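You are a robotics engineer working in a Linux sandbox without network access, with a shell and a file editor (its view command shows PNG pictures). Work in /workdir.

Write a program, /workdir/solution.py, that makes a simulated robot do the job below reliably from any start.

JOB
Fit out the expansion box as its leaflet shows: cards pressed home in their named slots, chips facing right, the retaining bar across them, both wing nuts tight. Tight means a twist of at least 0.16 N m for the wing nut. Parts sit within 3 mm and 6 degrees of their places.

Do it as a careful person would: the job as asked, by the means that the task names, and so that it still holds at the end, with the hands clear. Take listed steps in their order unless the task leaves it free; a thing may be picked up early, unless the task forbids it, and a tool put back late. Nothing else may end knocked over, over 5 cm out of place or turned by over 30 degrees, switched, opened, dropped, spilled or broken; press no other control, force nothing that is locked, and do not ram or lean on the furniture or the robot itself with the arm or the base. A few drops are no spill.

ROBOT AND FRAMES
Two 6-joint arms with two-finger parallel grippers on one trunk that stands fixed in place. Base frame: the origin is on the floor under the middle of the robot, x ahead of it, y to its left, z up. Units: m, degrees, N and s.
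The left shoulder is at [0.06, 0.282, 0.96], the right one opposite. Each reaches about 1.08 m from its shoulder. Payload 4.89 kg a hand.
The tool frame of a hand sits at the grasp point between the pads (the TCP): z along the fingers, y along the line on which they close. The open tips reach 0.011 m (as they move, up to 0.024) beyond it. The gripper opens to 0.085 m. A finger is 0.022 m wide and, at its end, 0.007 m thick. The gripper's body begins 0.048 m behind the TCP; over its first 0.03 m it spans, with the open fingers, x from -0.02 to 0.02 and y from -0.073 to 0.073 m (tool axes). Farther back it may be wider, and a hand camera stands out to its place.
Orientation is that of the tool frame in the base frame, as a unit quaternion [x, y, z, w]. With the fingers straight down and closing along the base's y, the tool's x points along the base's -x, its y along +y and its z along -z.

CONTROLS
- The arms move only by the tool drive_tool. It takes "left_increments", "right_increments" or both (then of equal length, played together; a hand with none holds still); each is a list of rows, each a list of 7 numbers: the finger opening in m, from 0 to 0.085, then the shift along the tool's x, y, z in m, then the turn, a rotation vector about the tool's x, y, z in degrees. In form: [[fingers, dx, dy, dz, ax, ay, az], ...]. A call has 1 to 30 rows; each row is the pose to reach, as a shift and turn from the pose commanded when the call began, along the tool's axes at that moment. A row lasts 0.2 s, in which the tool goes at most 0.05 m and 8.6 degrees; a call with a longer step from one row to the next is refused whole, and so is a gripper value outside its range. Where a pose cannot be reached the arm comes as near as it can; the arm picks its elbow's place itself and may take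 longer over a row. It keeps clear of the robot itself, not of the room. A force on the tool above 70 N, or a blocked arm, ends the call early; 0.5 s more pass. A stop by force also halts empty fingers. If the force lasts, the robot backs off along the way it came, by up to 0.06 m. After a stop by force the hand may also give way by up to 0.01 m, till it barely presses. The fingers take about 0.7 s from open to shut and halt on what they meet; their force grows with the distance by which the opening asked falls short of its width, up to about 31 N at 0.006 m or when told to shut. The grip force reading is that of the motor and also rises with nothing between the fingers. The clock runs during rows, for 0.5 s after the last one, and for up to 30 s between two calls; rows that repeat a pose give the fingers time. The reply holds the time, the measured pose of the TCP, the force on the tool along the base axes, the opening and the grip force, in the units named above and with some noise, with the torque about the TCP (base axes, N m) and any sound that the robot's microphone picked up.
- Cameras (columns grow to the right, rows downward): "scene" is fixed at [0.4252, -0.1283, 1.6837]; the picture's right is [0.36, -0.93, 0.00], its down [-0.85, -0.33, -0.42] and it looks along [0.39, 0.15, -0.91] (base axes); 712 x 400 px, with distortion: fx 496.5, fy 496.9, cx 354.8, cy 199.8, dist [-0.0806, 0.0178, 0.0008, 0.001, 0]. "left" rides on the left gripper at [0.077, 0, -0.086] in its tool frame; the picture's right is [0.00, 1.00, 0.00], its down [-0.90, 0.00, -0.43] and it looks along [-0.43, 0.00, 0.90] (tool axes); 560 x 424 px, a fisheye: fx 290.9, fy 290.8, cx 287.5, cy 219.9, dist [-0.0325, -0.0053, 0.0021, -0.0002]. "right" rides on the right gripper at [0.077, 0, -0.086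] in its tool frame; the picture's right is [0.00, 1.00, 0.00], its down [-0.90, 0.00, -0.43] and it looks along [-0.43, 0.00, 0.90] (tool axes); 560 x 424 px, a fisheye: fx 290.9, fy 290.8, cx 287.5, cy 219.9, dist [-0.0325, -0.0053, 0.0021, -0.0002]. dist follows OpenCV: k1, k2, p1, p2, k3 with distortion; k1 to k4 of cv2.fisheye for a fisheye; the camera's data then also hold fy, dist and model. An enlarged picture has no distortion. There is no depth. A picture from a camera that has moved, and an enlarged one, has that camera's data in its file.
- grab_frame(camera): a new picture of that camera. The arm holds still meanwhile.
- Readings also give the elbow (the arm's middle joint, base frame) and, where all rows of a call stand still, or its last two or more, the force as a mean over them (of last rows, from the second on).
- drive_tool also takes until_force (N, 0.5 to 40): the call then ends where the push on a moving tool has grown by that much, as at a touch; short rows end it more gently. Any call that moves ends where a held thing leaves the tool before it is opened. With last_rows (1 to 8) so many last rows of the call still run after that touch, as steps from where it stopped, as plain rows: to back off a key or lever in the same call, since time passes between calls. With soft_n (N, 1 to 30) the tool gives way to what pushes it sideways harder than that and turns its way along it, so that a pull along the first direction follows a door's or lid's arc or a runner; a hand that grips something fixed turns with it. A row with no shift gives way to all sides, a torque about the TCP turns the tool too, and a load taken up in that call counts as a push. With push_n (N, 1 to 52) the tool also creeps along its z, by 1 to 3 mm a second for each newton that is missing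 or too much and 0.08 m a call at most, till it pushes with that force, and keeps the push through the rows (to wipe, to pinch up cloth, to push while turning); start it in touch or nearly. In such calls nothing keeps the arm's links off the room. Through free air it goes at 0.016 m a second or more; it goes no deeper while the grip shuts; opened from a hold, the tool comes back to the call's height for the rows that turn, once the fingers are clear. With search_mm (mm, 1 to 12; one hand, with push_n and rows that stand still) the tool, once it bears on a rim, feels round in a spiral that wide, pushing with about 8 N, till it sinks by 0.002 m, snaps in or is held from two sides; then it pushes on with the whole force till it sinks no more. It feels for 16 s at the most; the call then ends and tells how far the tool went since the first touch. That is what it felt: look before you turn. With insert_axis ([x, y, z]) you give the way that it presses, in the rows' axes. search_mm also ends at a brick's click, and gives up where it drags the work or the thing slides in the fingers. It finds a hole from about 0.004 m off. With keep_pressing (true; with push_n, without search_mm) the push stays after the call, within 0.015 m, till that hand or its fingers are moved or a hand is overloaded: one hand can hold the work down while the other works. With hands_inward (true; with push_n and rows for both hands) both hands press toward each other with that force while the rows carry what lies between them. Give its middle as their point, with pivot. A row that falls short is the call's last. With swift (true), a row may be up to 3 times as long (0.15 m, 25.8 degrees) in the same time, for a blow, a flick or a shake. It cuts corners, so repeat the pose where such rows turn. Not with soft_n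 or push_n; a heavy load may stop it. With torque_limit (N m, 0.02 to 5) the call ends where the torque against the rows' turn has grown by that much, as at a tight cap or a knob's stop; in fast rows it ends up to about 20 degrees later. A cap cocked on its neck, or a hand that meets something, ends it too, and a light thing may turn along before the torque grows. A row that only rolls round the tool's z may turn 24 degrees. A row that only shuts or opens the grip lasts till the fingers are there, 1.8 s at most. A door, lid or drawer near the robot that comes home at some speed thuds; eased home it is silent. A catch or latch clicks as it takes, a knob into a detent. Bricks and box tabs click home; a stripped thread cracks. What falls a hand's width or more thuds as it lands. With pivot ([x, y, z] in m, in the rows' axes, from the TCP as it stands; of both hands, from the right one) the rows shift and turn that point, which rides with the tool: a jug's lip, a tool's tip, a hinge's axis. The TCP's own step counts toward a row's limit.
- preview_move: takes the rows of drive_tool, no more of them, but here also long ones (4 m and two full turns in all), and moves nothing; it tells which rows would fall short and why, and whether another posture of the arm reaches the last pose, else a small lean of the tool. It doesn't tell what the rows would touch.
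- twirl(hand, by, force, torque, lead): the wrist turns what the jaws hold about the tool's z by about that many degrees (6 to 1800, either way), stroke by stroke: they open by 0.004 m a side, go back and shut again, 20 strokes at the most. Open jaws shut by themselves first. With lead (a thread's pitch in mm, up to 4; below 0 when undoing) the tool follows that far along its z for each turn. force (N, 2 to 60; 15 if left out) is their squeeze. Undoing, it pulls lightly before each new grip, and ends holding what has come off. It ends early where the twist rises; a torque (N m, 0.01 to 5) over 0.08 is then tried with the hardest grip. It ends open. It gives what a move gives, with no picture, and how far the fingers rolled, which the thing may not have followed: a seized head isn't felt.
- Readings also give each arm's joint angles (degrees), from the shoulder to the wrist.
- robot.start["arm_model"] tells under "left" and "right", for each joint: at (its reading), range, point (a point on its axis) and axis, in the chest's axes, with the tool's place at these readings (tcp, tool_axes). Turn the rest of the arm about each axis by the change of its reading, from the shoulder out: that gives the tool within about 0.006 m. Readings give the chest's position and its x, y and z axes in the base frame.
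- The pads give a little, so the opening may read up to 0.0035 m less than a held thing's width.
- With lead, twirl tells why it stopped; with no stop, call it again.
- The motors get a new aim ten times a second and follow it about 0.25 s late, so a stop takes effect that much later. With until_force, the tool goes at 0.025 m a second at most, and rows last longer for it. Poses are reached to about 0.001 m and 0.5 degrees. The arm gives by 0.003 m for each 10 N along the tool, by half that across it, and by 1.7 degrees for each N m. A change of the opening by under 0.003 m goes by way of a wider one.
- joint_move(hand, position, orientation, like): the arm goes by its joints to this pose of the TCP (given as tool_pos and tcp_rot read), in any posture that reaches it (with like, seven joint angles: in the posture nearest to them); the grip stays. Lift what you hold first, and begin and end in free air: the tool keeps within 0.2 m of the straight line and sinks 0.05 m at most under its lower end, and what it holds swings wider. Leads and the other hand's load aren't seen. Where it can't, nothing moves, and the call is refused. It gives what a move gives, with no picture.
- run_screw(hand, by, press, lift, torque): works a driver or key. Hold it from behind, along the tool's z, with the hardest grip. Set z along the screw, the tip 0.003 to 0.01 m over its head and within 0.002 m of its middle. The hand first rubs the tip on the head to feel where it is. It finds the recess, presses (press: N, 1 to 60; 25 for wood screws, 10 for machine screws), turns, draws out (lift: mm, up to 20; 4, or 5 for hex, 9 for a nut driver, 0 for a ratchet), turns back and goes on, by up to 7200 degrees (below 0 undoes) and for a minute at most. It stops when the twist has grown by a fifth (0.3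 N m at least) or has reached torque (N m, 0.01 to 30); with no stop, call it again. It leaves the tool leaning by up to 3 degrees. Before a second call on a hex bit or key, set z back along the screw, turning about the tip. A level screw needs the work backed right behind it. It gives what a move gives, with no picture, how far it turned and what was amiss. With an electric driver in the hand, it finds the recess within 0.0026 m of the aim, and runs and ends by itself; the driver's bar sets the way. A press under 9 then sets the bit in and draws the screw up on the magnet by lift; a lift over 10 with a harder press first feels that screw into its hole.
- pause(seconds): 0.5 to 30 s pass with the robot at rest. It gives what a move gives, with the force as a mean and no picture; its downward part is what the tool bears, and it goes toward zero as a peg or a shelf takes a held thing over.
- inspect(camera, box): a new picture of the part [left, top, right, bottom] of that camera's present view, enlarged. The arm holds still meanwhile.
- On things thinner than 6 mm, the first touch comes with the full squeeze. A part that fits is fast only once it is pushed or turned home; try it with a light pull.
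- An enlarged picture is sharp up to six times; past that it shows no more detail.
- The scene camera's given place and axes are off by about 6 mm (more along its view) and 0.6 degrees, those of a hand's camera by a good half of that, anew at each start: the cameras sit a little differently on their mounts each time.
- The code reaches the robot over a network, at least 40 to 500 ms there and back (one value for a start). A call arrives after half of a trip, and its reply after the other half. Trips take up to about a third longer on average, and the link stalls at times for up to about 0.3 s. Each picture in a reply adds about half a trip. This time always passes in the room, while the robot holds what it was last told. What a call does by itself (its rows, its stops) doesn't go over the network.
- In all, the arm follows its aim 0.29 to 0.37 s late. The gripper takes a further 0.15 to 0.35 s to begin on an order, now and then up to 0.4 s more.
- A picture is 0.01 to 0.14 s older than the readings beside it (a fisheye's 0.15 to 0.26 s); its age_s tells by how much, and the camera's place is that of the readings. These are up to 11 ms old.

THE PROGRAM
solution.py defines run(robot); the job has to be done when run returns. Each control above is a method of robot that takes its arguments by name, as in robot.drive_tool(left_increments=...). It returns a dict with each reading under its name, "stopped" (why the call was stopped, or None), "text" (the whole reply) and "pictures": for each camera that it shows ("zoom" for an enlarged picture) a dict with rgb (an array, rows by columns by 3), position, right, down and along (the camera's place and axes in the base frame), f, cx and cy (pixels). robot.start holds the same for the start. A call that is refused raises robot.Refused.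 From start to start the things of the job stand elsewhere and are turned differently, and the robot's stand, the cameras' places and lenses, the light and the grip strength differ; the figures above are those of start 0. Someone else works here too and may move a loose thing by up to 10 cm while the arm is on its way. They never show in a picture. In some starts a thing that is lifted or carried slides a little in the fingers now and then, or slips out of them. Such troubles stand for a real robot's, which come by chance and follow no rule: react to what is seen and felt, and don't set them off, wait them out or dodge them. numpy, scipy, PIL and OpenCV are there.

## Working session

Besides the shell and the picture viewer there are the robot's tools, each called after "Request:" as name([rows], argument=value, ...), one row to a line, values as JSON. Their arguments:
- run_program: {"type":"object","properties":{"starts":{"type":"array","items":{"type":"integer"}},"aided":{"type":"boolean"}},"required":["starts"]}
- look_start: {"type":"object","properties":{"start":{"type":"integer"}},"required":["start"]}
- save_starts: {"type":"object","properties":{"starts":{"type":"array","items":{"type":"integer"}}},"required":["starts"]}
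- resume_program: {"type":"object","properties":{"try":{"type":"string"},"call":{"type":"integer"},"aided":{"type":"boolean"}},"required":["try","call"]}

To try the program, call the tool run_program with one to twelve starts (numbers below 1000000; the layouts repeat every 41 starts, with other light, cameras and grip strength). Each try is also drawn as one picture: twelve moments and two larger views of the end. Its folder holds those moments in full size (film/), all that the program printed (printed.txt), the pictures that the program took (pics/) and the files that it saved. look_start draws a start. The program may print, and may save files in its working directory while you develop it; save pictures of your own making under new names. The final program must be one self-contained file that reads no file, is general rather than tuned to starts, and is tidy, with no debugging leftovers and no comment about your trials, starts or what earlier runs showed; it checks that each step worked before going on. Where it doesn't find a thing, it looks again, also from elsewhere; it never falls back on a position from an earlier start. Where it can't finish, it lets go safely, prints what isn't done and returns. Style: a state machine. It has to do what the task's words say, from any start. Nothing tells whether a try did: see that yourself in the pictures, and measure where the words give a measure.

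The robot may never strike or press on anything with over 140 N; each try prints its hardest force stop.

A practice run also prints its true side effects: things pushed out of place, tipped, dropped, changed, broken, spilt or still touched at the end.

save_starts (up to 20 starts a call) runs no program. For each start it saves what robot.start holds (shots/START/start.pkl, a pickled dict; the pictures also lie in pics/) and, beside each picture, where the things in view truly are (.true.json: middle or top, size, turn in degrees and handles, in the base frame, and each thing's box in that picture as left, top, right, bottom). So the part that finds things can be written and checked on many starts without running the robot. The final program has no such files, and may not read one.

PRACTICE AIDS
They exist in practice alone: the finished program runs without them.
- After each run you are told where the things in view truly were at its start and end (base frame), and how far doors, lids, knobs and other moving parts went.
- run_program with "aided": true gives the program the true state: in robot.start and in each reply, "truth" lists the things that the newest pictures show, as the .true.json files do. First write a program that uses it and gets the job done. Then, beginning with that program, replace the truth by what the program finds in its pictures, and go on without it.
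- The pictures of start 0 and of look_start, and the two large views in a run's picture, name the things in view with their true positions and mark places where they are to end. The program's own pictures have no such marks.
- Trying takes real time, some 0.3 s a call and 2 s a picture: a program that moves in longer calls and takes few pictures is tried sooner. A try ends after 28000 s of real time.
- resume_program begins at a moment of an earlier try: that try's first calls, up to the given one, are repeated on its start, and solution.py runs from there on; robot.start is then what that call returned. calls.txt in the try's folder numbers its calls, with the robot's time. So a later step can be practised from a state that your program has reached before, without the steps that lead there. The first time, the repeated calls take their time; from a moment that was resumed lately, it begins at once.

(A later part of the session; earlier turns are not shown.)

```bash
cd /workdir/dev; cat src/a_head.py src/b_robot.py src/c_parts.py
```

```text
"""Fits out the expansion box: five cards, the retaining bar, two wing nuts.

Poses are 4 x 4 matrices, in the base frame unless named otherwise; units are m, degrees and N.
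A solid is a pair of corners (low, high) of a block in its owner's frame.
"""
import itertools
from dataclasses import dataclass, field, replace
from functools import cache, cached_property
from operator import attrgetter, itemgetter

import cv2
import numpy as np
from numpy.linalg import inv, norm
from scipy.spatial.transform import Rotation

UP = np.array([0.0, 0.0, 1.0])
NO_POINTS = np.zeros((0, 3))
RANK = itemgetter(0)        # options are compared by their first entry


# ---------------------------------------------------------------------------------------- poses

def pose(position=(0, 0, 0), turn=(0, 0, 0)):
    """A pose from a position and a rotation vector."""
    result = np.eye(4)
    result[:3, :3] = cv2.Rodrigues(np.radians(np.array(turn, float)))[0]
    result[:3, 3] = position
    return result


def level(position, yaw):
    return pose(position, UP * yaw)


def spin(yaw):
    return pose(turn=UP * yaw)


def put(frame, points):
    """Points given in a frame, as that frame's parent sees them."""
    return np.asarray(points, float) @ frame[:3, :3].T + frame[:3, 3]


def shifted(frame, shift):
    return pose(shift) @ frame


def turned(frame, point, turn):
    """A pose turned about a point of the base frame."""
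    return pose(point, turn) @ pose(-np.asarray(point)) @ frame


def turn_of(frame):
    return Rotation.from_matrix(frame[:3, :3]).as_rotvec(degrees=True)


def tilt(frame):
    """How far a pose's z is from straight up."""
    return np.degrees(np.arccos(np.clip(frame[2, 2], -1, 1)))


def heading(vector):
    return np.degrees(np.arctan2(vector[1], vector[0]))


def direction(yaw):
    return np.array([np.cos(np.radians(yaw)), np.sin(np.radians(yaw)), 0.0])


def between(first, last, share):
    """The pose so far along the straight way from one pose to another."""
    result = first @ pose(turn=share * turn_of(inv(first) @ last))
    result[:3, 3] += share * (last[:3, 3] - first[:3, 3])
    return result


def tool_pose(point, yaw, lean=0.0, depth=0.0):
    """The tool with its fingers down and its camera facing along yaw. A lean tips the fingers
    that way too. The point lies on the tool's axis, depth beyond the TCP."""
    return level(point, yaw) @ pose(turn=(0, 180 - lean, 0)) @ pose((0, 0, -depth))


# --------------------------------------------------------------------------------------- solids

def block(x, y, z):
    """A solid from three spans; a single number stands for a span of that much each way."""
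    return np.array([(-s, s) if np.isscalar(s) else sorted(s) for s in (x, y, z)], float).T


def corners(solids):
    return np.array([c for solid in solids for c in itertools.product(*solid.T)])


def shell(solids, spacing=0.008):
    """Points spread over the faces of solids."""
    points = []
    for low, high in solids:
        steps = [np.linspace(a, b, int((b - a) / spacing) + 2) for a, b in zip(low, high)]
        grid = np.stack(np.meshgrid(*steps), -1).reshape(-1, 3)
        points.append(grid[((grid == low) | (grid == high)).any(1)])
    return np.concatenate(points)


def distance(points, solids, most):
    """The least distance from points to solids, up to a most; below 0 where one lies inside."""
    points = np.ascontiguousarray(points.T)
    for low, high in solids:
        out = np.maximum(low[:, None] - points, points - high[:, None])
        out = out[:, out.max(0) < most]
        most = (norm(np.maximum(out, 0), axis=0) + np.minimum(out.max(0), 0)).min(initial=most)
    return most


def gap_to(things, points, most):
    """The same for things, each a pose with its solids."""
    return min((distance(put(inv(frame), points), solids, most) for frame, solids in things), default=most)


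def entry(eye, rays, solids):
    """How many times its length each ray must be drawn out from the eye to meet a solid."""
    solids = np.asarray(solids)
    a, b = ((solids[:, k] - eye) / (rays[:, None] + 1e-12) for k in (0, 1))
    enter, leave = np.minimum(a, b).max(2), np.maximum(a, b).min(2)
    return np.where((enter < leave) & (enter > 0), enter, np.inf).min(1)


def hidden(eye, points, solids):
    """Which points have a solid between them and the eye."""
    return entry(eye, points - eye, solids) < 1 - 0.0015 / norm(points - eye, axis=1)


def filling(solids, spacing):
    """Grains that fill solids. A grain is two vectors: its place and its areas as seen along x, y and z."""
    grains = []
    for low, high in solids:
        size = high - low
        cells = list(itertools.product(*[(np.arange(count) + 0.5) / count for count in np.ceil(size / spacing)]))
        grains += [(low + size * cell, size.prod() / size / len(cells)) for cell in cells]
    return np.array(grains)


def rectangle(x, y):
    (x0, y0, _), (x1, y1, _) = block(x, y, 0)
    return [(x0, y0), (x1, y0), (x1, y1), (x0, y1)]


def circle(radius, x=0.0, count=16):
    """A counter-clockwise outline whose sides touch a circle."""
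    reach = radius / np.cos(np.pi / count)
    return [(reach * direction(yaw))[:2] + (x, 0) for yaw in np.arange(count) * 360 / count]


def prism(outline, top, bottom=None, spacing=0.004, frame=np.eye(4)):
    """Edge samples of an outline (counter-clockwise; clockwise for a hole) drawn out along z.
    A sample is four vectors: its place, its direction and the normals of the two faces that meet there."""
    def line(first, last, *faces):
        count = max(1, round(norm(last - first) / spacing))
        return [(first + (last - first) * (k + 0.5) / count, (last - first) / norm(last - first), *faces)
                for k in range(count)]

    points = np.c_[outline, np.zeros(len(outline))]
    sides = np.cross(np.roll(points, -1, 0) - points, UP)
    sides /= norm(sides, axis=1, keepdims=True)
    samples = []
    for first, last, side, earlier in zip(points, np.roll(points, -1, 0), sides, np.roll(sides, 1, 0)):
        samples += line(first + top * UP, last + top * UP, UP, UP if bottom is None else side)
        if bottom is not None:
            samples += line(first + bottom * UP, last + bottom * UP, -UP, side)
            if top - bottom > spacing and side @ earlier < 0.5:
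                samples += line(first + bottom * UP, first + top * UP, side, earlier)
    samples = np.array(samples) @ frame[:3, :3].T
    samples[:, 0] += frame[:3, 3]
    return samples


def stressed(edges, axis, weight):
    """Edge samples in which those that run along an axis count so many times."""
    return np.repeat(edges, np.where(np.abs(edges[:, 1, axis]) > 0.9, weight, 1), axis=0)


def patch(colour, xs, ys, z):
    """Spots of a colour on a grid. A spot is two vectors: its place and its colour."""
    return np.array([((x, y, z), colour) for x in xs for y in ys], float)


# ------------------------------------------------------------------------------------ the robot

SIDES = {"left": 1, "right": -1}
SHOULDER = np.array([0.06, -0.42, 0.96])     # on the right arm's first axis; the left mirrors it
UPPER_ARM, FOREARM = 0.425, 0.392
WRIST_ASIDE, WRIST_AHEAD, WRIST_TO_TCP = 0.134, 0.1, 0.242
LINK_RADIUS = 0.055
ROLL_RANGE = 172.0
CAMERA_MOUNT = pose((0.077, 0, -0.087), (0, -25.5, 0)) @ pose(turn=(0, 0, 90))
WIDE_OPEN = 0.085


@dataclass
class Posture:
    slack: float            # reach left over; below 0 the pose is out of reach
    folded: bool            # the elbow is bent too far, or leans back toward the trunk
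    cramped: bool           # the wrist is nearly straight, or wrist or hand is close to the other arm's shoulder
    swing: float            # heading of the arm's plane
    roll: float             # the last joint, counted about the tool's z
    links: np.ndarray       # points along the wrist and the forearm


def posture(side, tool):
    """How an arm stands for a pose of its tool, elbow up."""
    mirror = np.array([1.0, -side, 1.0])
    x, z = tool[:3, 0] * mirror, tool[:3, 2] * mirror
    wrist = tool[:3, 3] * mirror - WRIST_TO_TCP * z - SHOULDER
    radius = max(norm(wrist[:2]), WRIST_ASIDE)
    swing = heading(wrist) - np.degrees(np.arcsin(WRIST_ASIDE / radius))
    ahead, aside = direction(swing), direction(swing + 90)
    link = np.cross(z, aside)
    straightness = norm(link)
    link /= straightness
    bend = wrist - WRIST_AHEAD * link
    end = bend - WRIST_ASIDE * aside
    span = norm(end)
    lift = np.arctan2(end[2], end @ ahead) + np.arccos(np.clip(
        (span ** 2 + UPPER_ARM ** 2 - FOREARM ** 2) / (2 * span * UPPER_ARM), -1, 1))
    elbow = UPPER_ARM * (np.cos(lift) * ahead + np.sin(lift) * UP)
    links = np.vstack([np.linspace(wrist + 0.06 * z, wrist, 2), np.linspace(wrist, bend, 3)[1:],
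                       np.linspace(bend, end, 3)[1:], np.linspace(end, elbow, 7)[1:]])
    roll = np.degrees(np.arctan2(np.cross(x, link) @ z, -x @ link))
    others = np.vstack([links, wrist + WRIST_TO_TCP * z])[:, :2] + (0, 2 * SHOULDER[1])
    cramped = straightness < 0.4 or norm(others, axis=1).min() < 0.31
    return Posture(UPPER_ARM + FOREARM - span, span < 0.25 or lift > np.radians(122), cramped,
                   -side * swing, -side * roll, (links + SHOULDER) * mirror)


def tip_depth(opening):
    """How far the finger tips reach beyond the TCP."""
    return np.interp(opening, (0.025, 0.04, 0.055, 0.07, 0.085), (0.024, 0.0232, 0.021, 0.017, 0.011))


def hand_solids(opening):
    return hand_shape(round(opening, 3))[0]


def hand_points(opening):
    return hand_shape(round(opening, 3))[1]


@cache
def hand_shape(opening):
    """The solids of a hand and points all over them, in the tool's frame."""
    half, tip, knuckles = opening / 2, tip_depth(opening), min(0.065 + 0.11 * opening, 0.073)
    solids = [block(0.039, 0.039, (-0.16, -0.075)), block(0.02, 0.045, (-0.08, -0.048)),
              block(0.0145, knuckles, (-0.09, -0.048)),
              block((0.03, 0.1), 0.024, (-0.118, -0.082)), block((-0.052, 0), 0.03, (-0.125, -0.083))]
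    links = ((0.011, 0.007, 0), (0.0115, 0.0135, 0.005), (0.0195, 0.017, 0.04), (0.0145, 0.035, 0.044),
             (0.0145, 0.046, 0.06))       # half the width, the thickness, and how far behind the tip it begins
    solids += [block(width, (sign * half, sign * min(half + thickness, 0.075)), (-0.05, tip - back))
               for sign in (1, -1) for width, thickness, back in links]
    return np.array(solids), np.unique(shell(solids, 0.012), axis=0)


# ------------------------------------------------------------------------------------ the parts
# Box: origin on the table under the tub's middle, slots along x, labels on the -y side.
# Card: origin on top of the handle, chips toward +x. Bar: origin on its top, length along x.
# Nut: origin under the hub, wings along x.

TABLE_HEIGHT = 0.74          # a first guess; it is measured on the box
# Colours are shares of red, green and blue, less a third each, with the box's cream as white.
COLOURS = {"memory": (-0.115, 0.125, -0.01), "video": (-0.145, -0.04, 0.185), "sound": (0.24, -0.12, -0.12),
           "disk": (0.15, 0.065, -0.215), "printer": (-0.03, -0.13, 0.16)}    # in the order of slots and steps
GREEN, STEEL, WOOD = COLOURS["memory"], (-0.022, -0.002, 0.024), (0.07, 0.007, -0.077)
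SLOT_X = {name: 0.036 * (index - 2) for index, name in enumerate(COLOURS)}
POST_X = (-0.104, 0.104)
MAIN_BOARD, RIM, GUIDE_TOP, STUD_TOP = 0.0117, 0.062, 0.066, 0.119
LABEL_Y = (-0.07854, -0.06466)
CARD_HOME, CARD_IN_HOLDER, CARD_HEIGHT, BOARD_HEIGHT = 0.104, 0.091, 0.086, 0.077
BAR_HOME, BAR_ON_REST, BAR_THICKNESS = 0.113, 0.023, 0.008
HUB_HEIGHT, HUB_WIDTH, WING_SPAN = 0.009, 0.013, 0.033

BOX_SOLIDS = np.array(
    [block(0.115, (-0.08, -0.06), (0, RIM)), block(0.115, (0.06, 0.0628), (0, RIM))]
    + [block((s * 0.112, s * 0.115), 0.06, (0, RIM)) for s in (1, -1)]
    + [block((x - r, x + r), r, (0, top)) for x in POST_X
       for r, top in ((0.0055, 0.103), (0.003, STUD_TOP))]
    + [block((x - 0.005, x + 0.005), (s * 0.051, s * 0.06), (0, GUIDE_TOP))
       for x in SLOT_X.values() for s in (1, -1)])
TUB_SOLIDS = np.array([block(0.112, 0.06, (0, MAIN_BOARD))]
                      + [block((x - 0.005, x + 0.005), (-0.042, 0.022), (0, 0.025)) for x in SLOT_X.values()])
CARD_SOLIDS = np.array([block(0.006, 0.027, (-0.016, 0)), block(0.0008, 0.055, (-BOARD_HEIGHT, -0.008)),
                        block(0.0008, (-0.038, 0.018), (-CARD_HEIGHT, -BOARD_HEIGHT))])
BAR_SOLIDS = np.array([block(0.114, 0.01, (-BAR_THICKNESS, 0))])
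NUT_SOLIDS = np.array([block(0.0045, 0.0045, (0, HUB_HEIGHT))]
                      + [block((s * 0.009, s * 0.015), 0.0015, (0.006, 0.015)) for s in (1, -1)])
HOLDER_SOLIDS = np.array([block(0.03, 0.045, (-CARD_IN_HOLDER, -0.067))])    # the stretch around one card
REST_SOLIDS = np.array([block(0.08, 0.025, (-BAR_ON_REST, -0.018))]
                       + [block((s * 0.062, s * 0.078), 0.025, (-0.018, -BAR_THICKNESS)) for s in (1, -1)])


@dataclass(eq=False)
class Model:
    """What a camera is to see of a thing."""
    solids: np.ndarray
    edges: np.ndarray
    spots: np.ndarray
    trust: float            # the share of its edges that a true fit bears out


NO_SPOTS = np.zeros((0, 2, 3))
BOX = Model(
    BOX_SOLIDS,
    np.concatenate([prism(rectangle((x - 0.01644, x + 0.01644), LABEL_Y), RIM) for x in SLOT_X.values()]
                   + [stressed(prism(outline, z, spacing=0.006), 1, 2) for outline, z in (
                       (rectangle(0.1149, (-0.08, 0.0628)), RIM), (rectangle(0.112, 0.06), RIM),
                       (rectangle(0.0921, 0.0361), MAIN_BOARD))]),
    np.concatenate([patch(0.7 * np.array(COLOURS[name]), x + np.linspace(-0.013, 0.013, 3), (-0.076, -0.067), RIM)
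                    for name, x in SLOT_X.items()]
                   + [patch(GREEN, (-0.054, -0.018, 0.018, 0.054), (-0.015, 0.015), MAIN_BOARD)]),
    0.45)

CARD_EDGES = stressed(np.concatenate([prism(rectangle(0.0058, 0.0267), -0.0003, -0.0155),
                                      prism(rectangle(0.0008, 0.0551), -0.008, -BOARD_HEIGHT)]), 0, 5)
BAR_MODEL = Model(
    BAR_SOLIDS,
    np.concatenate([stressed(prism(rectangle(0.114, 0.01), 0, -0.0077, 0.005), 1, 2)]
                   + [prism(circle(0.00385, x)[::-1], 0) for x in POST_X]),
    patch(STEEL, np.linspace(-0.094, 0.094, 9), (-0.006, 0.006), 0), 0.74)
WING = [(0.0063, 0.0018), (0.012, 0.004), (0.0165, 0.01), (0.0165, 0.015), (0.014, 0.017), (0.01, 0.016),
        (0.0053, 0.0087)]
NUT_MODEL = Model(
    NUT_SOLIDS,
    np.concatenate([prism(circle(0.00575), HUB_HEIGHT), prism(circle(0.00306), HUB_HEIGHT), prism(circle(0.007), 0)]
                   + [prism(WING, 0.0016, -0.0016, 0.0015, spin(yaw) @ pose(turn=(90, 0, 0)))
                      for yaw in (0, 180)]),
    NO_SPOTS, 0.8)


# Models for a part that may show any of its sides.
UPSIDE_DOWN = pose(turn=(0, 180, 0))
CARD_OUTLINE = [(-0.0551, -0.008), (-0.0551, -BOARD_HEIGHT), (-0.038, -BOARD_HEIGHT), (-0.038, -CARD_HEIGHT),
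                (0.018, -CARD_HEIGHT), (0.018, -BOARD_HEIGHT), (0.0551, -BOARD_HEIGHT), (0.0551, -0.008)]
LOOSE_CARD = Model(
    CARD_SOLIDS,
    np.concatenate([prism(rectangle(0.0058, 0.0267), -0.0003, -0.0155, 0.002),
                    prism(CARD_OUTLINE, 0.0008, -0.0008, frame=spin(90) @ pose(turn=(90, 0, 0)))]),
    NO_SPOTS, 0.6)
LOOSE_BAR = Model(
    BAR_SOLIDS,
    np.concatenate([BAR_MODEL.edges] + [prism(circle(0.00385, x)[::-1], 0.0077, frame=UPSIDE_DOWN) for x in POST_X]),
    NO_SPOTS, 0.56)
BAR_ON_EDGE = Model(         # its sides mirror the table, so that only the face on top is to be seen
    BAR_SOLIDS,
    stressed(prism(rectangle(0.114, 0.0042), 0.01, frame=pose((0, 0, -0.004), (-90, 0, 0))), 2, 3),
    np.array([((x, 0.01, -0.004), STEEL) for x in np.linspace(-0.108, 0.108, 19)]), 0.7)
LOOSE_NUT = Model(
    np.vstack([NUT_SOLIDS, [block(0.0064, 0.0028, (0, 0.001))]]),
    np.concatenate([NUT_MODEL.edges] + [prism(circle(radius), 0, frame=UPSIDE_DOWN) for radius in (0.007, 0.0035)]),
    NO_SPOTS, 0.77)


def card_model(colour):
    return Model(CARD_SOLIDS, CARD_EDGES, np.concatenate(
        [patch(colour, (-0.0045, 0.0045), np.linspace(-0.024, 0.024, 7), 0),
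         patch(colour, (0,), (-0.05, -0.04, 0.04, 0.05), -0.008)]), 0.66)


@dataclass(eq=False)
class Grasp:
    tool: np.ndarray        # the tool's pose in the part's frame
    width: float            # of the part between the pads
    opening: float          # of the fingers as they come and go
    cost: float
    firm: bool = False      # it serves to set the part in, not just to take it up or to pass it on


def firm_grasps(point, yaw, most_lean, width, room, cost, sink=0.0, corner=0.0):
    """Grasps from above, leaning either way and with the camera on either side. The finger tips pass
    the point by sink; where they lean, it lies by corner below their middle."""
    tools = [tool_pose(point, yaw, lean, tip_depth(width) - sink) @ pose((-corner * min(lean / 15, 1), 0, 0))
             for lean in range(0, most_lean + 1, 5)]
    return [Grasp(spin(side) @ tool @ spin(roll), width, width + room, cost, True)
            for tool in tools for side in (0, 180) for roll in (0, 180)]


def pinches(shape, face, width, room, cost):
    """Grasps from all round of two opposite faces, given as the flat solid midway between them.
    The more of them the pads cover, and the nearer to the part's middle, the less a grasp costs."""
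    size = np.ptp(face, axis=0)
    frame = pose(face.mean(0), ((0, 0, 90), (0, 0, 0), (90, 0, 0))[size.argmin()])
    marks = shell([face], np.sort(size)[1] / 16)
    hand, whole = [*hand_solids(width + 0.003), *hand_solids(width + room)], np.sort(size)[1:].prod()
    found = []
    for turn in range(0, 360, 15):
        aim = frame @ pose(turn=(0, turn, 0))
        across, _, along = put(inv(aim), marks).T
        for offset in np.linspace(-1, 1, 7 if whole > 1e-4 else 3) * (across.max() + 0.0045):
            under, least = np.abs(across - offset) < 0.01, min(4e-5, 0.4 * whole)
            for tip in along[under].min() + np.array([0.003, 0.0042, 0.006, 0.009, 0.014, 0.022, 0.032]):
                tool, covered = aim @ pose((offset, 0, tip - tip_depth(width))), under & (along < tip - 0.0005)
                area = whole * covered.mean()
                if area > least and distance(put(inv(tool), shape.skin), hand, 0.001) > 0.0008:
                    lever = norm(marks[covered].mean(0) - shape.middle)
                    price = cost + 4 * lever + 0.7 * max(1 - area / min(whole, 4e-4), 0)
                    found += [Grasp(tool @ spin(roll), width, width + room, price) for roll in (0, 180)]
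                    least = 1.35 * area
    return found


def askew(shape, grasp):
    """Grasps like this one with the hand tipped sideways, so that one finger reaches deeper."""
    for skew in (-27, -18, -9, 9, 18, 27) if grasp.width > 0.015 else (-12, 12):
        tip = np.array([0, -np.sign(skew) * grasp.width / 2, tip_depth(grasp.width)])
        tool = grasp.tool @ pose(tip, (skew, 0, 0)) @ pose(-tip)
        x, y, z = put(inv(tool), shape.skin).T
        y = y[(np.abs(x) < 0.011) & (z < tip[2]) & (np.abs(y) < grasp.opening / 2)]
        if len(y):
            tool, narrower = tool @ pose((0, y.min() / 2 + y.max() / 2, 0)), max(grasp.width - np.ptp(y), 0)
            other = Grasp(tool, grasp.width - narrower, grasp.opening - narrower, grasp.cost + 0.5 + abs(skew) / 25)
            if narrower < 0.12 * grasp.width + 0.003 \
                    and distance(put(inv(tool), shape.skin), hand_solids(other.opening), 0.001) > 0.0008:
                yield other


def nut_pinches(place):
    """Grasps from all round of a nut that lies anyhow, with the finger tips right down on the ground.
    The best take the wing tips and come from the nut's top, for they let the hand stand it up."""
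    for skew in sorted(range(-180, 180, 15), key=lambda skew: abs(np.sin(np.radians(skew)))):
        frame = spin(heading(place[:3, 0]) + 90 + skew)
        x, y, z = put(inv(frame) @ place, NUT_MODEL.edges[:, 0]).T
        width, touch = np.ptp(y), x[y < y.min() + 0.001].mean() / 2 + x[y > y.max() - 0.001].mean() / 2
        for (sink, cost), lean in itertools.product(((0.0012, 0), (-0.0008, 0.5)), range(0, 41, 10)):
            corner = (touch - np.interp(lean, (0, 10, 40), (0.011, 0.004, 0.001)), y.min() + width / 2, z.min() - sink)
            tool = inv(place) @ frame @ tool_pose(corner, 0, lean, tip_depth(width)) @ pose((-0.011, 0, 0))
            cost += max(112 - tilt(tool), 0) / 15 if skew % 180 == 0 else 4 + min(abs(skew % 90 - 90), skew % 90) / 45
            yield from (Grasp(tool @ spin(roll), width, width + 0.009, cost) for roll in (0, 180))


CARD_GRASPS = [grasp for sink, cost in ((0.025, 0), (0.02, 0.1), (0.014, 0.3), (0.008, 0.6))
               for grasp in firm_grasps((0, 0, -0.008), 90, 30, 0.012, 0.01, cost, sink)]
BAR_GRASPS = [grasp for z, reach, cost in ((-0.013, 0.047, 0), (-0.006, 0.075, 0.7))
              for x in np.linspace(-reach, reach, 5)
              for grasp in firm_grasps((x, 0, z), 0, 30, 0.02, 0.016, cost + abs(x) * 5, 0, 0.008)]
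NUT_GRASPS = [grasp for yaw, width, cost in ((90, WING_SPAN, 0), (0, HUB_WIDTH, 0.3), (20, HUB_WIDTH, 0.8),
                                            (-20, HUB_WIDTH, 0.8))
              for grasp in firm_grasps((0, 0, 0.002), yaw, 40, width, 0.013, cost, 0, 0.008)]
# A face that may be pinched comes with the part's width there, the room for the fingers, and a cost.
CARD_FACES = [(block(0, 0.027, (-0.016, 0)), 0.012, 0.012, 0),
              (block(0, 0.055, (-BOARD_HEIGHT, -0.008)), 0.0045, 0.018, 0.1),
              (block(0, 0.055, (-BOARD_HEIGHT, -0.008)), 0.0045, 0.009, 0.6),
              (block(0.006, 0, (-0.016, 0)), 0.0534, 0.012, 0),
              (block(0.006, 0, (-0.016, 0)), 0.0534, 0.006, 0.7),
              (block(0.006, 0.027, (-0.008, -0.008)), 0.016, 0.012, 0.4),
              (block(0.006, 0.027, (-0.008, -0.008)), 0.016, 0.006, 1.1),
              (block(0.0008, (0.027, 0.055), (-0.0425, -0.0425)), 0.069, 0.009, 0.9),
              (block(0.0008, (-0.055, -0.038), (-0.0425, -0.0425)), 0.069, 0.009, 0.9),
              (block(0.0008, (0.018, 0.027), (-0.0385, -0.0385)), BOARD_HEIGHT, 0.008, 1.1),
              (block(0.0008, (-0.01, -0.01), (-CARD_HEIGHT, -BOARD_HEIGHT)), 0.056, 0.009, 0.9)]
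BAR_FACES = [(block(0.105, 0, (-BAR_THICKNESS, 0)), 0.02, 0.016, 0),
             (block(0.105, 0.01, (-0.004, -0.004)), BAR_THICKNESS, 0.016, 0)]


@dataclass(eq=False)
class Shape:
    """What all parts of a kind share."""
    solids: np.ndarray
    loose: Model
    grasps: list            # with which it can be set in
    faces: list             # by which it can at least be taken up or passed on
    rest: float             # height of the origin over the table where the part is laid out
    stand: np.ndarray       # solids of what it is laid out on
    lift: float             # how far it must rise there to be free
    entry: float            # how far over its place it first meets the box
    release: float          # how far over its place it is let go
    play: tuple             # how far it may shift and turn in the fingers
    turns: tuple            # the yaws in which it fits its place
    sweep: tuple = (0,)     # yaws that it passes through while it is set in

    @cached_property
    def points(self):
        return shell(self.solids, 0.015)

    @cached_property
    def skin(self):
        return shell(self.solids, 0.003)

    @cached_property
    def middle(self):
        return corners(self.solids).min(0) / 2 + corners(self.solids).max(0) / 2

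    @cached_property
    def half(self):
        return np.ptp(corners(self.solids), axis=0) / 2

    @cached_property
    def radius(self):
        return norm(corners(self.solids) - self.middle, axis=1).max()

    @cached_property
    def makeshifts(self):
        square = [grasp for face in self.faces for grasp in pinches(self, *face)]
        return sorted(square + [other for grasp in square for other in askew(self, grasp)], key=attrgetter("cost"))

    @cached_property
    def grains(self):
        return filling(self.solids, min(self.radius / 6, 0.0115))

    @cached_property
    def area(self):
        """The most that it shows of itself."""
        return self.grains[:, 1].sum(0).max()


CARD = Shape(CARD_SOLIDS, LOOSE_CARD, CARD_GRASPS, CARD_FACES, CARD_IN_HOLDER, HOLDER_SOLIDS, lift=0.092,
             entry=GUIDE_TOP + BOARD_HEIGHT - CARD_HOME, release=0, play=(0.0015, 0.004, 0.016, 5, 1, 1), turns=(0,))
BAR = Shape(BAR_SOLIDS, LOOSE_BAR, BAR_GRASPS, BAR_FACES, BAR_ON_REST, REST_SOLIDS, lift=0.03,
            entry=STUD_TOP + BAR_THICKNESS - BAR_HOME, release=0.006, play=(0.004, 0.0015, 0.012, 1.5, 6, 1),
            turns=(0, 180))
NUT = Shape(NUT_SOLIDS, LOOSE_NUT, NUT_GRASPS, [], 0, (), lift=0.03,
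            entry=STUD_TOP - BAR_HOME, release=STUD_TOP - BAR_HOME, play=(0.0015, 0.003, 0.01, 10, 3, 3),
            turns=tuple(range(0, 360, 15)), sweep=(0, -45, -90))


@dataclass(eq=False)
class Part:
    name: str
    shape: Shape
    seat: np.ndarray            # its place, in the box's frame
    model: Model
    colour: tuple
    origin: np.ndarray = None   # where it was first seen
    pose: np.ndarray = None     # where it is; None while that is not known
    lost: np.ndarray = None     # the point at which it went missing
    failed: list = field(default_factory=list)      # grasps that did not work, and makeshifts that were used
    shoved: list = field(default_factory=list)      # directions in which it was pushed
    misses: int = 0             # tries to set it in that did not work
    strayed: bool = False       # it has gone missing at some time
    seated: bool = False
    done: bool = False

    def cost(self, grasp):
        """A grasp counts for less with each one like it that did not work."""
        return grasp.cost + 0.5 * sum(norm(turn_of(inv(grasp.tool) @ failed.tool)) < 20 for failed in self.failed)

    def go_missing(self, place):
        self.pose, self.lost = None, put(place, self.shape.middle)
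        self.strayed, self.seated, self.done = True, False, False


def parts_in_order():
    return ([Part(f"{name} card", CARD, pose((SLOT_X[name], 0, CARD_HOME)), card_model(colour), colour)
             for name, colour in COLOURS.items()]
            + [Part("retaining bar", BAR, pose((0, 0, BAR_HOME)), BAR_MODEL, STEEL)]
            + [Part(f"{side} wing nut", NUT, pose((x, 0, BAR_HOME)), NUT_MODEL, STEEL)
               for side, x in zip(("left", "right"), POST_X)])
```

```bash
cd /workdir/dev; cat src/d_arm.py src/g_moves.py
```

```text
# ------------------------------------------------------------------------------- arm and camera

class Trouble(Exception):
    """A step did not work out; the state machine looks again and repeats it."""


class Arm:
    """One arm with its gripper and camera. aim is the pose last commanded, tool the one measured."""

    def __init__(self, robot, name):
        self.robot, self.name, self.side = robot, name, SIDES[name]
        self.shoulder = SHOULDER * (1, -self.side, 1)
        self.partner = None     # the other arm
        self.lens = robot.start["pictures"][name]
        self.mount, self.balance, self.calibrated = CAMERA_MOUNT, np.float32([0.92, 0.965, 1.125]), False
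        self.heard = ""
        self.note(robot.start)
        self.aim, self.opening, self.still = self.tool, min(self.width, WIDE_OPEN), True
        self.trail = []         # the way back, after a move that was barred
        self.load = None        # the part in the fingers
        self.grasp = None       # how it was taken
        self.held = None        # its pose in the tool's frame
        self.slipped = False    # there was a sign that it has left the fingers

    def note(self, reply):
        self.tool = pose(reply[f"{self.name}_tool_pos"])
        self.tool[:3, :3] = Rotation.from_quat(reply[f"{self.name}_tcp_rot"]).as_matrix()
        self.width = reply[f"{self.name}_grip_width"]
        self.force = np.array(reply.get(f"{self.name}_mean force", reply[f"{self.name}_contact_force"]))
        self.moment = np.array(reply[f"{self.name}_moment"])
        self.heard += " ".join(line for line in reply["text"].splitlines() if line.startswith("heard"))

    def posture(self, tool):
        return posture(self.side, tool)

    def cargo(self):
        """Points on what the hand holds, in the tool's frame."""
        return put(self.held, self.load.shape.points) if self.load else NO_POINTS

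    def hold(self):
        """The grasp as it has turned out."""
        return replace(self.grasp, tool=inv(self.held))

    def has_lost_hold(self):
        """Shut fingers are enough to tell, unless they held a mere board."""
        return self.width < 0.001 and (self.slipped or self.grasp.width > 0.007)

    def drive(self, tools, **options):
        """Runs through poses, one to a row. Returns whether a touch or a twist ended it early."""
        while tools:
            steps = [inv(self.aim) @ tool for tool in tools[:30]]
            steps = list(itertools.takewhile(lambda step: norm(turn_of(step)) < 170, steps))
            rows = [[float(v) for v in (self.opening, *step[:3, 3], *turn_of(step))] for step in steps]
            reply = self.robot.drive_tool(**{f"{self.name}_increments": rows}, **options)
            self.note(reply)
            way, tools = [self.aim, *tools[:len(rows)]], tools[len(rows):]
            self.aim, self.still = way[-1], False
            miss = inv(self.aim) @ self.tool
            short = "short by" in reply["text"] and (norm(miss[:3, 3]) > 0.004 or norm(turn_of(miss)) > 2.5)
            if reply["stopped"] or short:
                self.aim = self.tool
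            self.slipped = "held thing left" in str(reply["stopped"])
            if self.load and (self.slipped or self.has_lost_hold()):
                raise Trouble(f"the {self.load.name} slipped out of the {self.name} hand")
            if reply["stopped"] and options:
                return True
            if reply["stopped"] or short:
                self.trail = way[np.argmin([norm(tool - self.tool) for tool in way])::-1][:4]
                raise Trouble(f"the {self.name} arm: {reply['stopped'] or 'a move fell short'}")
        return False

    def move(self, *goals, step=0.04, rest=2, **options):
        """Goes straight from pose to pose, then stands still for some rows."""
        tools = [self.aim]
        for goal in goals:
            start = tools[-1]
            change = inv(start) @ goal
            count = int(np.ceil(max(norm(change[:3, 3]) / step, norm(turn_of(change)) / 8) - 1e-6))
            tools += [between(start, goal, (k + 1) / count) for k in range(count)]
        return self.drive(tools[1:] + [goals[-1]] * rest, **options)

    def back_off(self):
        trail, self.trail = self.trail, []
        if trail:
            self.move(*trail, step=0.02)

    def shift(self, shift, **options):
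        return self.move(shifted(self.aim, shift), **options)

    def feel(self, shift, force=4.0, step=0.004):
        """Moves by a shift unless something bars the way; a passing jolt does not count."""
        goal = shifted(self.aim, shift)
        for _ in range(5):
            before = self.tool[:3, 3]
            if not self.move(goal, step=step, rest=0, until_force=force):
                return True
            if (self.tool[:3, 3] - before) @ shift < 0.001 * norm(shift):
                break
        return False

    def roll(self, angle, goal=None, **options):
        """Turns about the tool's z, by any angle, and ends at a goal close to that if there is one."""
        angles = np.linspace(0, angle, int(abs(angle) / 18) + 2)[1:]
        tools = [self.aim @ spin(part) for part in angles]
        if goal is not None:
            tools += [between(tools[-1], goal, 0.5), goal]
        return self.drive(tools, **options)

    def come_to_rest(self):
        """Waits in free air until the tool stands still."""
        if not self.still:
            for _ in range(4):
                before = self.tool
                self.wait()
                if norm((self.tool - before)[:3, 3]) < 0.0005:
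                    break
            self.aim, self.still = self.tool, True

    def settle(self, goal, point):
        """Brings the measured pose to a goal, judged at a point of the tool's frame."""
        for _ in range(4):
            self.come_to_rest()
            error = put(goal, point) - put(self.tool, point)
            if norm(error[:2]) < 0.0004 and abs(error[2]) < 0.001 and norm(turn_of(goal @ inv(self.tool))) < 0.5:
                return
            self.move(goal, rest=1)

    def grip(self, opening):
        self.opening = opening
        self.drive([self.aim])

    def wait(self, seconds=0.5):
        self.note(self.robot.pause(seconds=seconds))

    def whole_view(self):
        self.come_to_rest()
        return View(self, self.robot.grab_frame(camera=self.name)["pictures"][self.name])

    def view(self, points, margin=0.01):
        """An enlarged picture that takes in the points."""
        self.come_to_rest()
        local = put(inv(self.tool @ self.mount), points)
        pixels = project(self.lens, local)
        size = np.array(self.lens["rgb"].shape[1::-1])
        half = np.ptp(pixels, axis=0).max() / 2 + margin * self.lens["f"] / norm(local, axis=1).min()
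        half = np.clip(half, 40, 190)
        middle = np.clip((pixels.min(0) + pixels.max(0)) / 2, half, size - half)
        box = [int(v) for v in (*(middle - half), *(middle + half))]
        return View(self, self.robot.inspect(camera=self.name, box=box)["pictures"]["zoom"])


# -------------------------------------------------------------------------------- getting about

LEAST_SLACK = 0.008


class Workplace:
    """What stands where, and how the arms get about in it."""

    def __init__(self, robot):
        self.arms = [Arm(robot, name) for name in SIDES]
        self.arms[0].partner, self.arms[1].partner = self.arms[::-1]
        self.arm = self.arms[0]         # the one at work; the other is parked
        self.parts = parts_in_order()
        self.part = self.parts[0]       # the one whose turn it is
        self.box = None
        self.wall = None                # origin on the table's back edge, x to the right along it
        self.backdrop = []              # pose and solids of the leaflet and the wall
        self.stands = []                # pose and solids of the card holder and the bar's rest

    @property
    def table(self):
        return TABLE_HEIGHT if self.box is None else self.box[2, 3]

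    def standing(self, but=None):
        """Pose and solids of the box, the stands and the parts that lie somewhere."""
        things = [] if self.box is None else [(self.box, BOX_SOLIDS), *self.stands]
        for part in self.parts:
            place = self.box @ part.seat if part.seated else part.pose
            if place is not None and part is not but and all(arm.load is not part for arm in self.arms):
                things.append((place, part.shape.solids))
        return things

    def obstacles(self, but=None):
        return np.vstack([put(place, shell(solids)) for place, solids in [*self.standing(but), (self.box, TUB_SOLIDS)]])

    def room(self, arm, tool, opening, cargo=NO_POINTS):
        """How far hand, cargo (points in the tool's frame), wrist and forearm are from the leaflet and the wall."""
        return min(gap_to(self.backdrop, put(tool, np.vstack([hand_points(opening), cargo])), 0.05),
                   gap_to(self.backdrop, arm.posture(tool).links, 0.05 + LINK_RADIUS) - LINK_RADIUS)

    def raised(self, arm, tool, opening, cargo=NO_POINTS):
        """The pose, lifted until wrist, hand and cargo pass over everything low."""
        top = max([place[2, 3] + (solids * place[2, :3]).max(1).sum(1).max() for place, solids in self.standing()],
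                  default=self.table + 0.3)
        top += 0.012 + 0.01 * bool(len(cargo)) + 0.03 * any(part.lost is not None for part in self.parts)
        lowest = min(put(tool, np.vstack([hand_points(opening), cargo]))[:, 2].min(),
                     arm.posture(tool).links[:, 2].min() - LINK_RADIUS)
        return shifted(tool, UP * max(0, top - lowest))

    def within_reach(self, arm, tool, slack=0.03, room=0.035, cargo=NO_POINTS):
        """The pose, moved from or toward the shoulder until the arm can take it, clear of the backdrop."""
        step = 0.008 * direction(heading(tool[:3, 3] - arm.shoulder))
        for _ in range(70):
            if not arm.posture(tool).folded:
                break
            tool = shifted(tool, step)
        for _ in range(70):
            if arm.posture(tool).slack >= slack and self.room(arm, tool, arm.opening, cargo) >= room \
                    or arm.posture(shifted(tool, -step)).folded:
                break
            tool = shifted(tool, -step)
        return tool

    def travel(self, arm, goal, opening=None):
        """Up, across and down to a pose; the wrist turns the way that keeps it within its range."""
        cargo = arm.cargo()
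        wide = max(arm.width, opening or 0)
        start, end = self.raised(arm, arm.aim, wide, cargo), self.raised(arm, goal, wide, cargo)
        before, after = arm.posture(start), arm.posture(end)
        yaw = (after.swing - after.roll) - (before.swing - before.roll)
        unwound = end @ spin(yaw)
        way = []
        for share in np.linspace(0, 1, int(max(norm(end[:3, 3] - start[:3, 3]) / 0.035, abs(yaw) / 7.5)) + 2):
            tool = self.raised(arm, between(start, unwound, share) @ spin(-share * yaw), wide, cargo)
            way.append(self.within_reach(arm, tool, cargo=cargo))
        start, end = (self.within_reach(arm, tool, LEAST_SLACK / 2, 0) for tool in (start, end))
        if opening is not None:
            if norm(start - arm.aim) > 0.005:
                arm.move(start, rest=0)
            arm.opening = opening
        arm.move(start, *way, end, goal)

    def park(self, arm):
        """Out of the other arm's way, with the camera on the box."""
        middle = np.array([1.0, 0, 0]) if self.box is None else self.box[:3, 3]
        points = [arm.shoulder + 0.44 * direction(swing * arm.side) + 0.16 * UP for swing in range(0, 121, 15)]
        point = next(point for point in points if norm((point - middle)[:2]) > 0.42
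                     and arm.side * (heading(point) - heading(middle)) > 25)
        place = tool_pose(point, heading(middle - point), 25)
        if norm(place - arm.aim) > 0.03:
            self.travel(arm, place, None if arm.load else WIDE_OPEN)

    def use(self, arm):
        if arm is not self.arm:
            self.park(self.arm)
            self.arm = arm
        return arm

    def nearest_arm(self, point):
        return min(self.arms, key=lambda arm: norm(point - arm.shoulder) - 0.12 * (arm is self.arm))

    def look_at(self, arm, point, away, turn=0.0, lean=0, aside=0.0):
        """Aims a hand's camera at a point from so far away, as nearly as reach and room allow."""
        yaw = heading(point - arm.shoulder) + turn
        for lean in range(lean, lean - 45, -4):
            back = np.radians(lean + 18)
            eye = point + away * (np.cos(back) * UP - np.sin(back) * direction(yaw)) + aside * direction(yaw + 90)
            tool = tool_pose(eye, yaw, lean) @ pose(-CAMERA_MOUNT[:3, 3])
            if not arm.posture(tool).folded and (eye - arm.shoulder) @ direction(yaw) > 0.25:
                break
        self.travel(arm, self.within_reach(arm, self.raised(arm, tool, WIDE_OPEN, arm.cargo())),
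                    None if arm.load else WIDE_OPEN)
```

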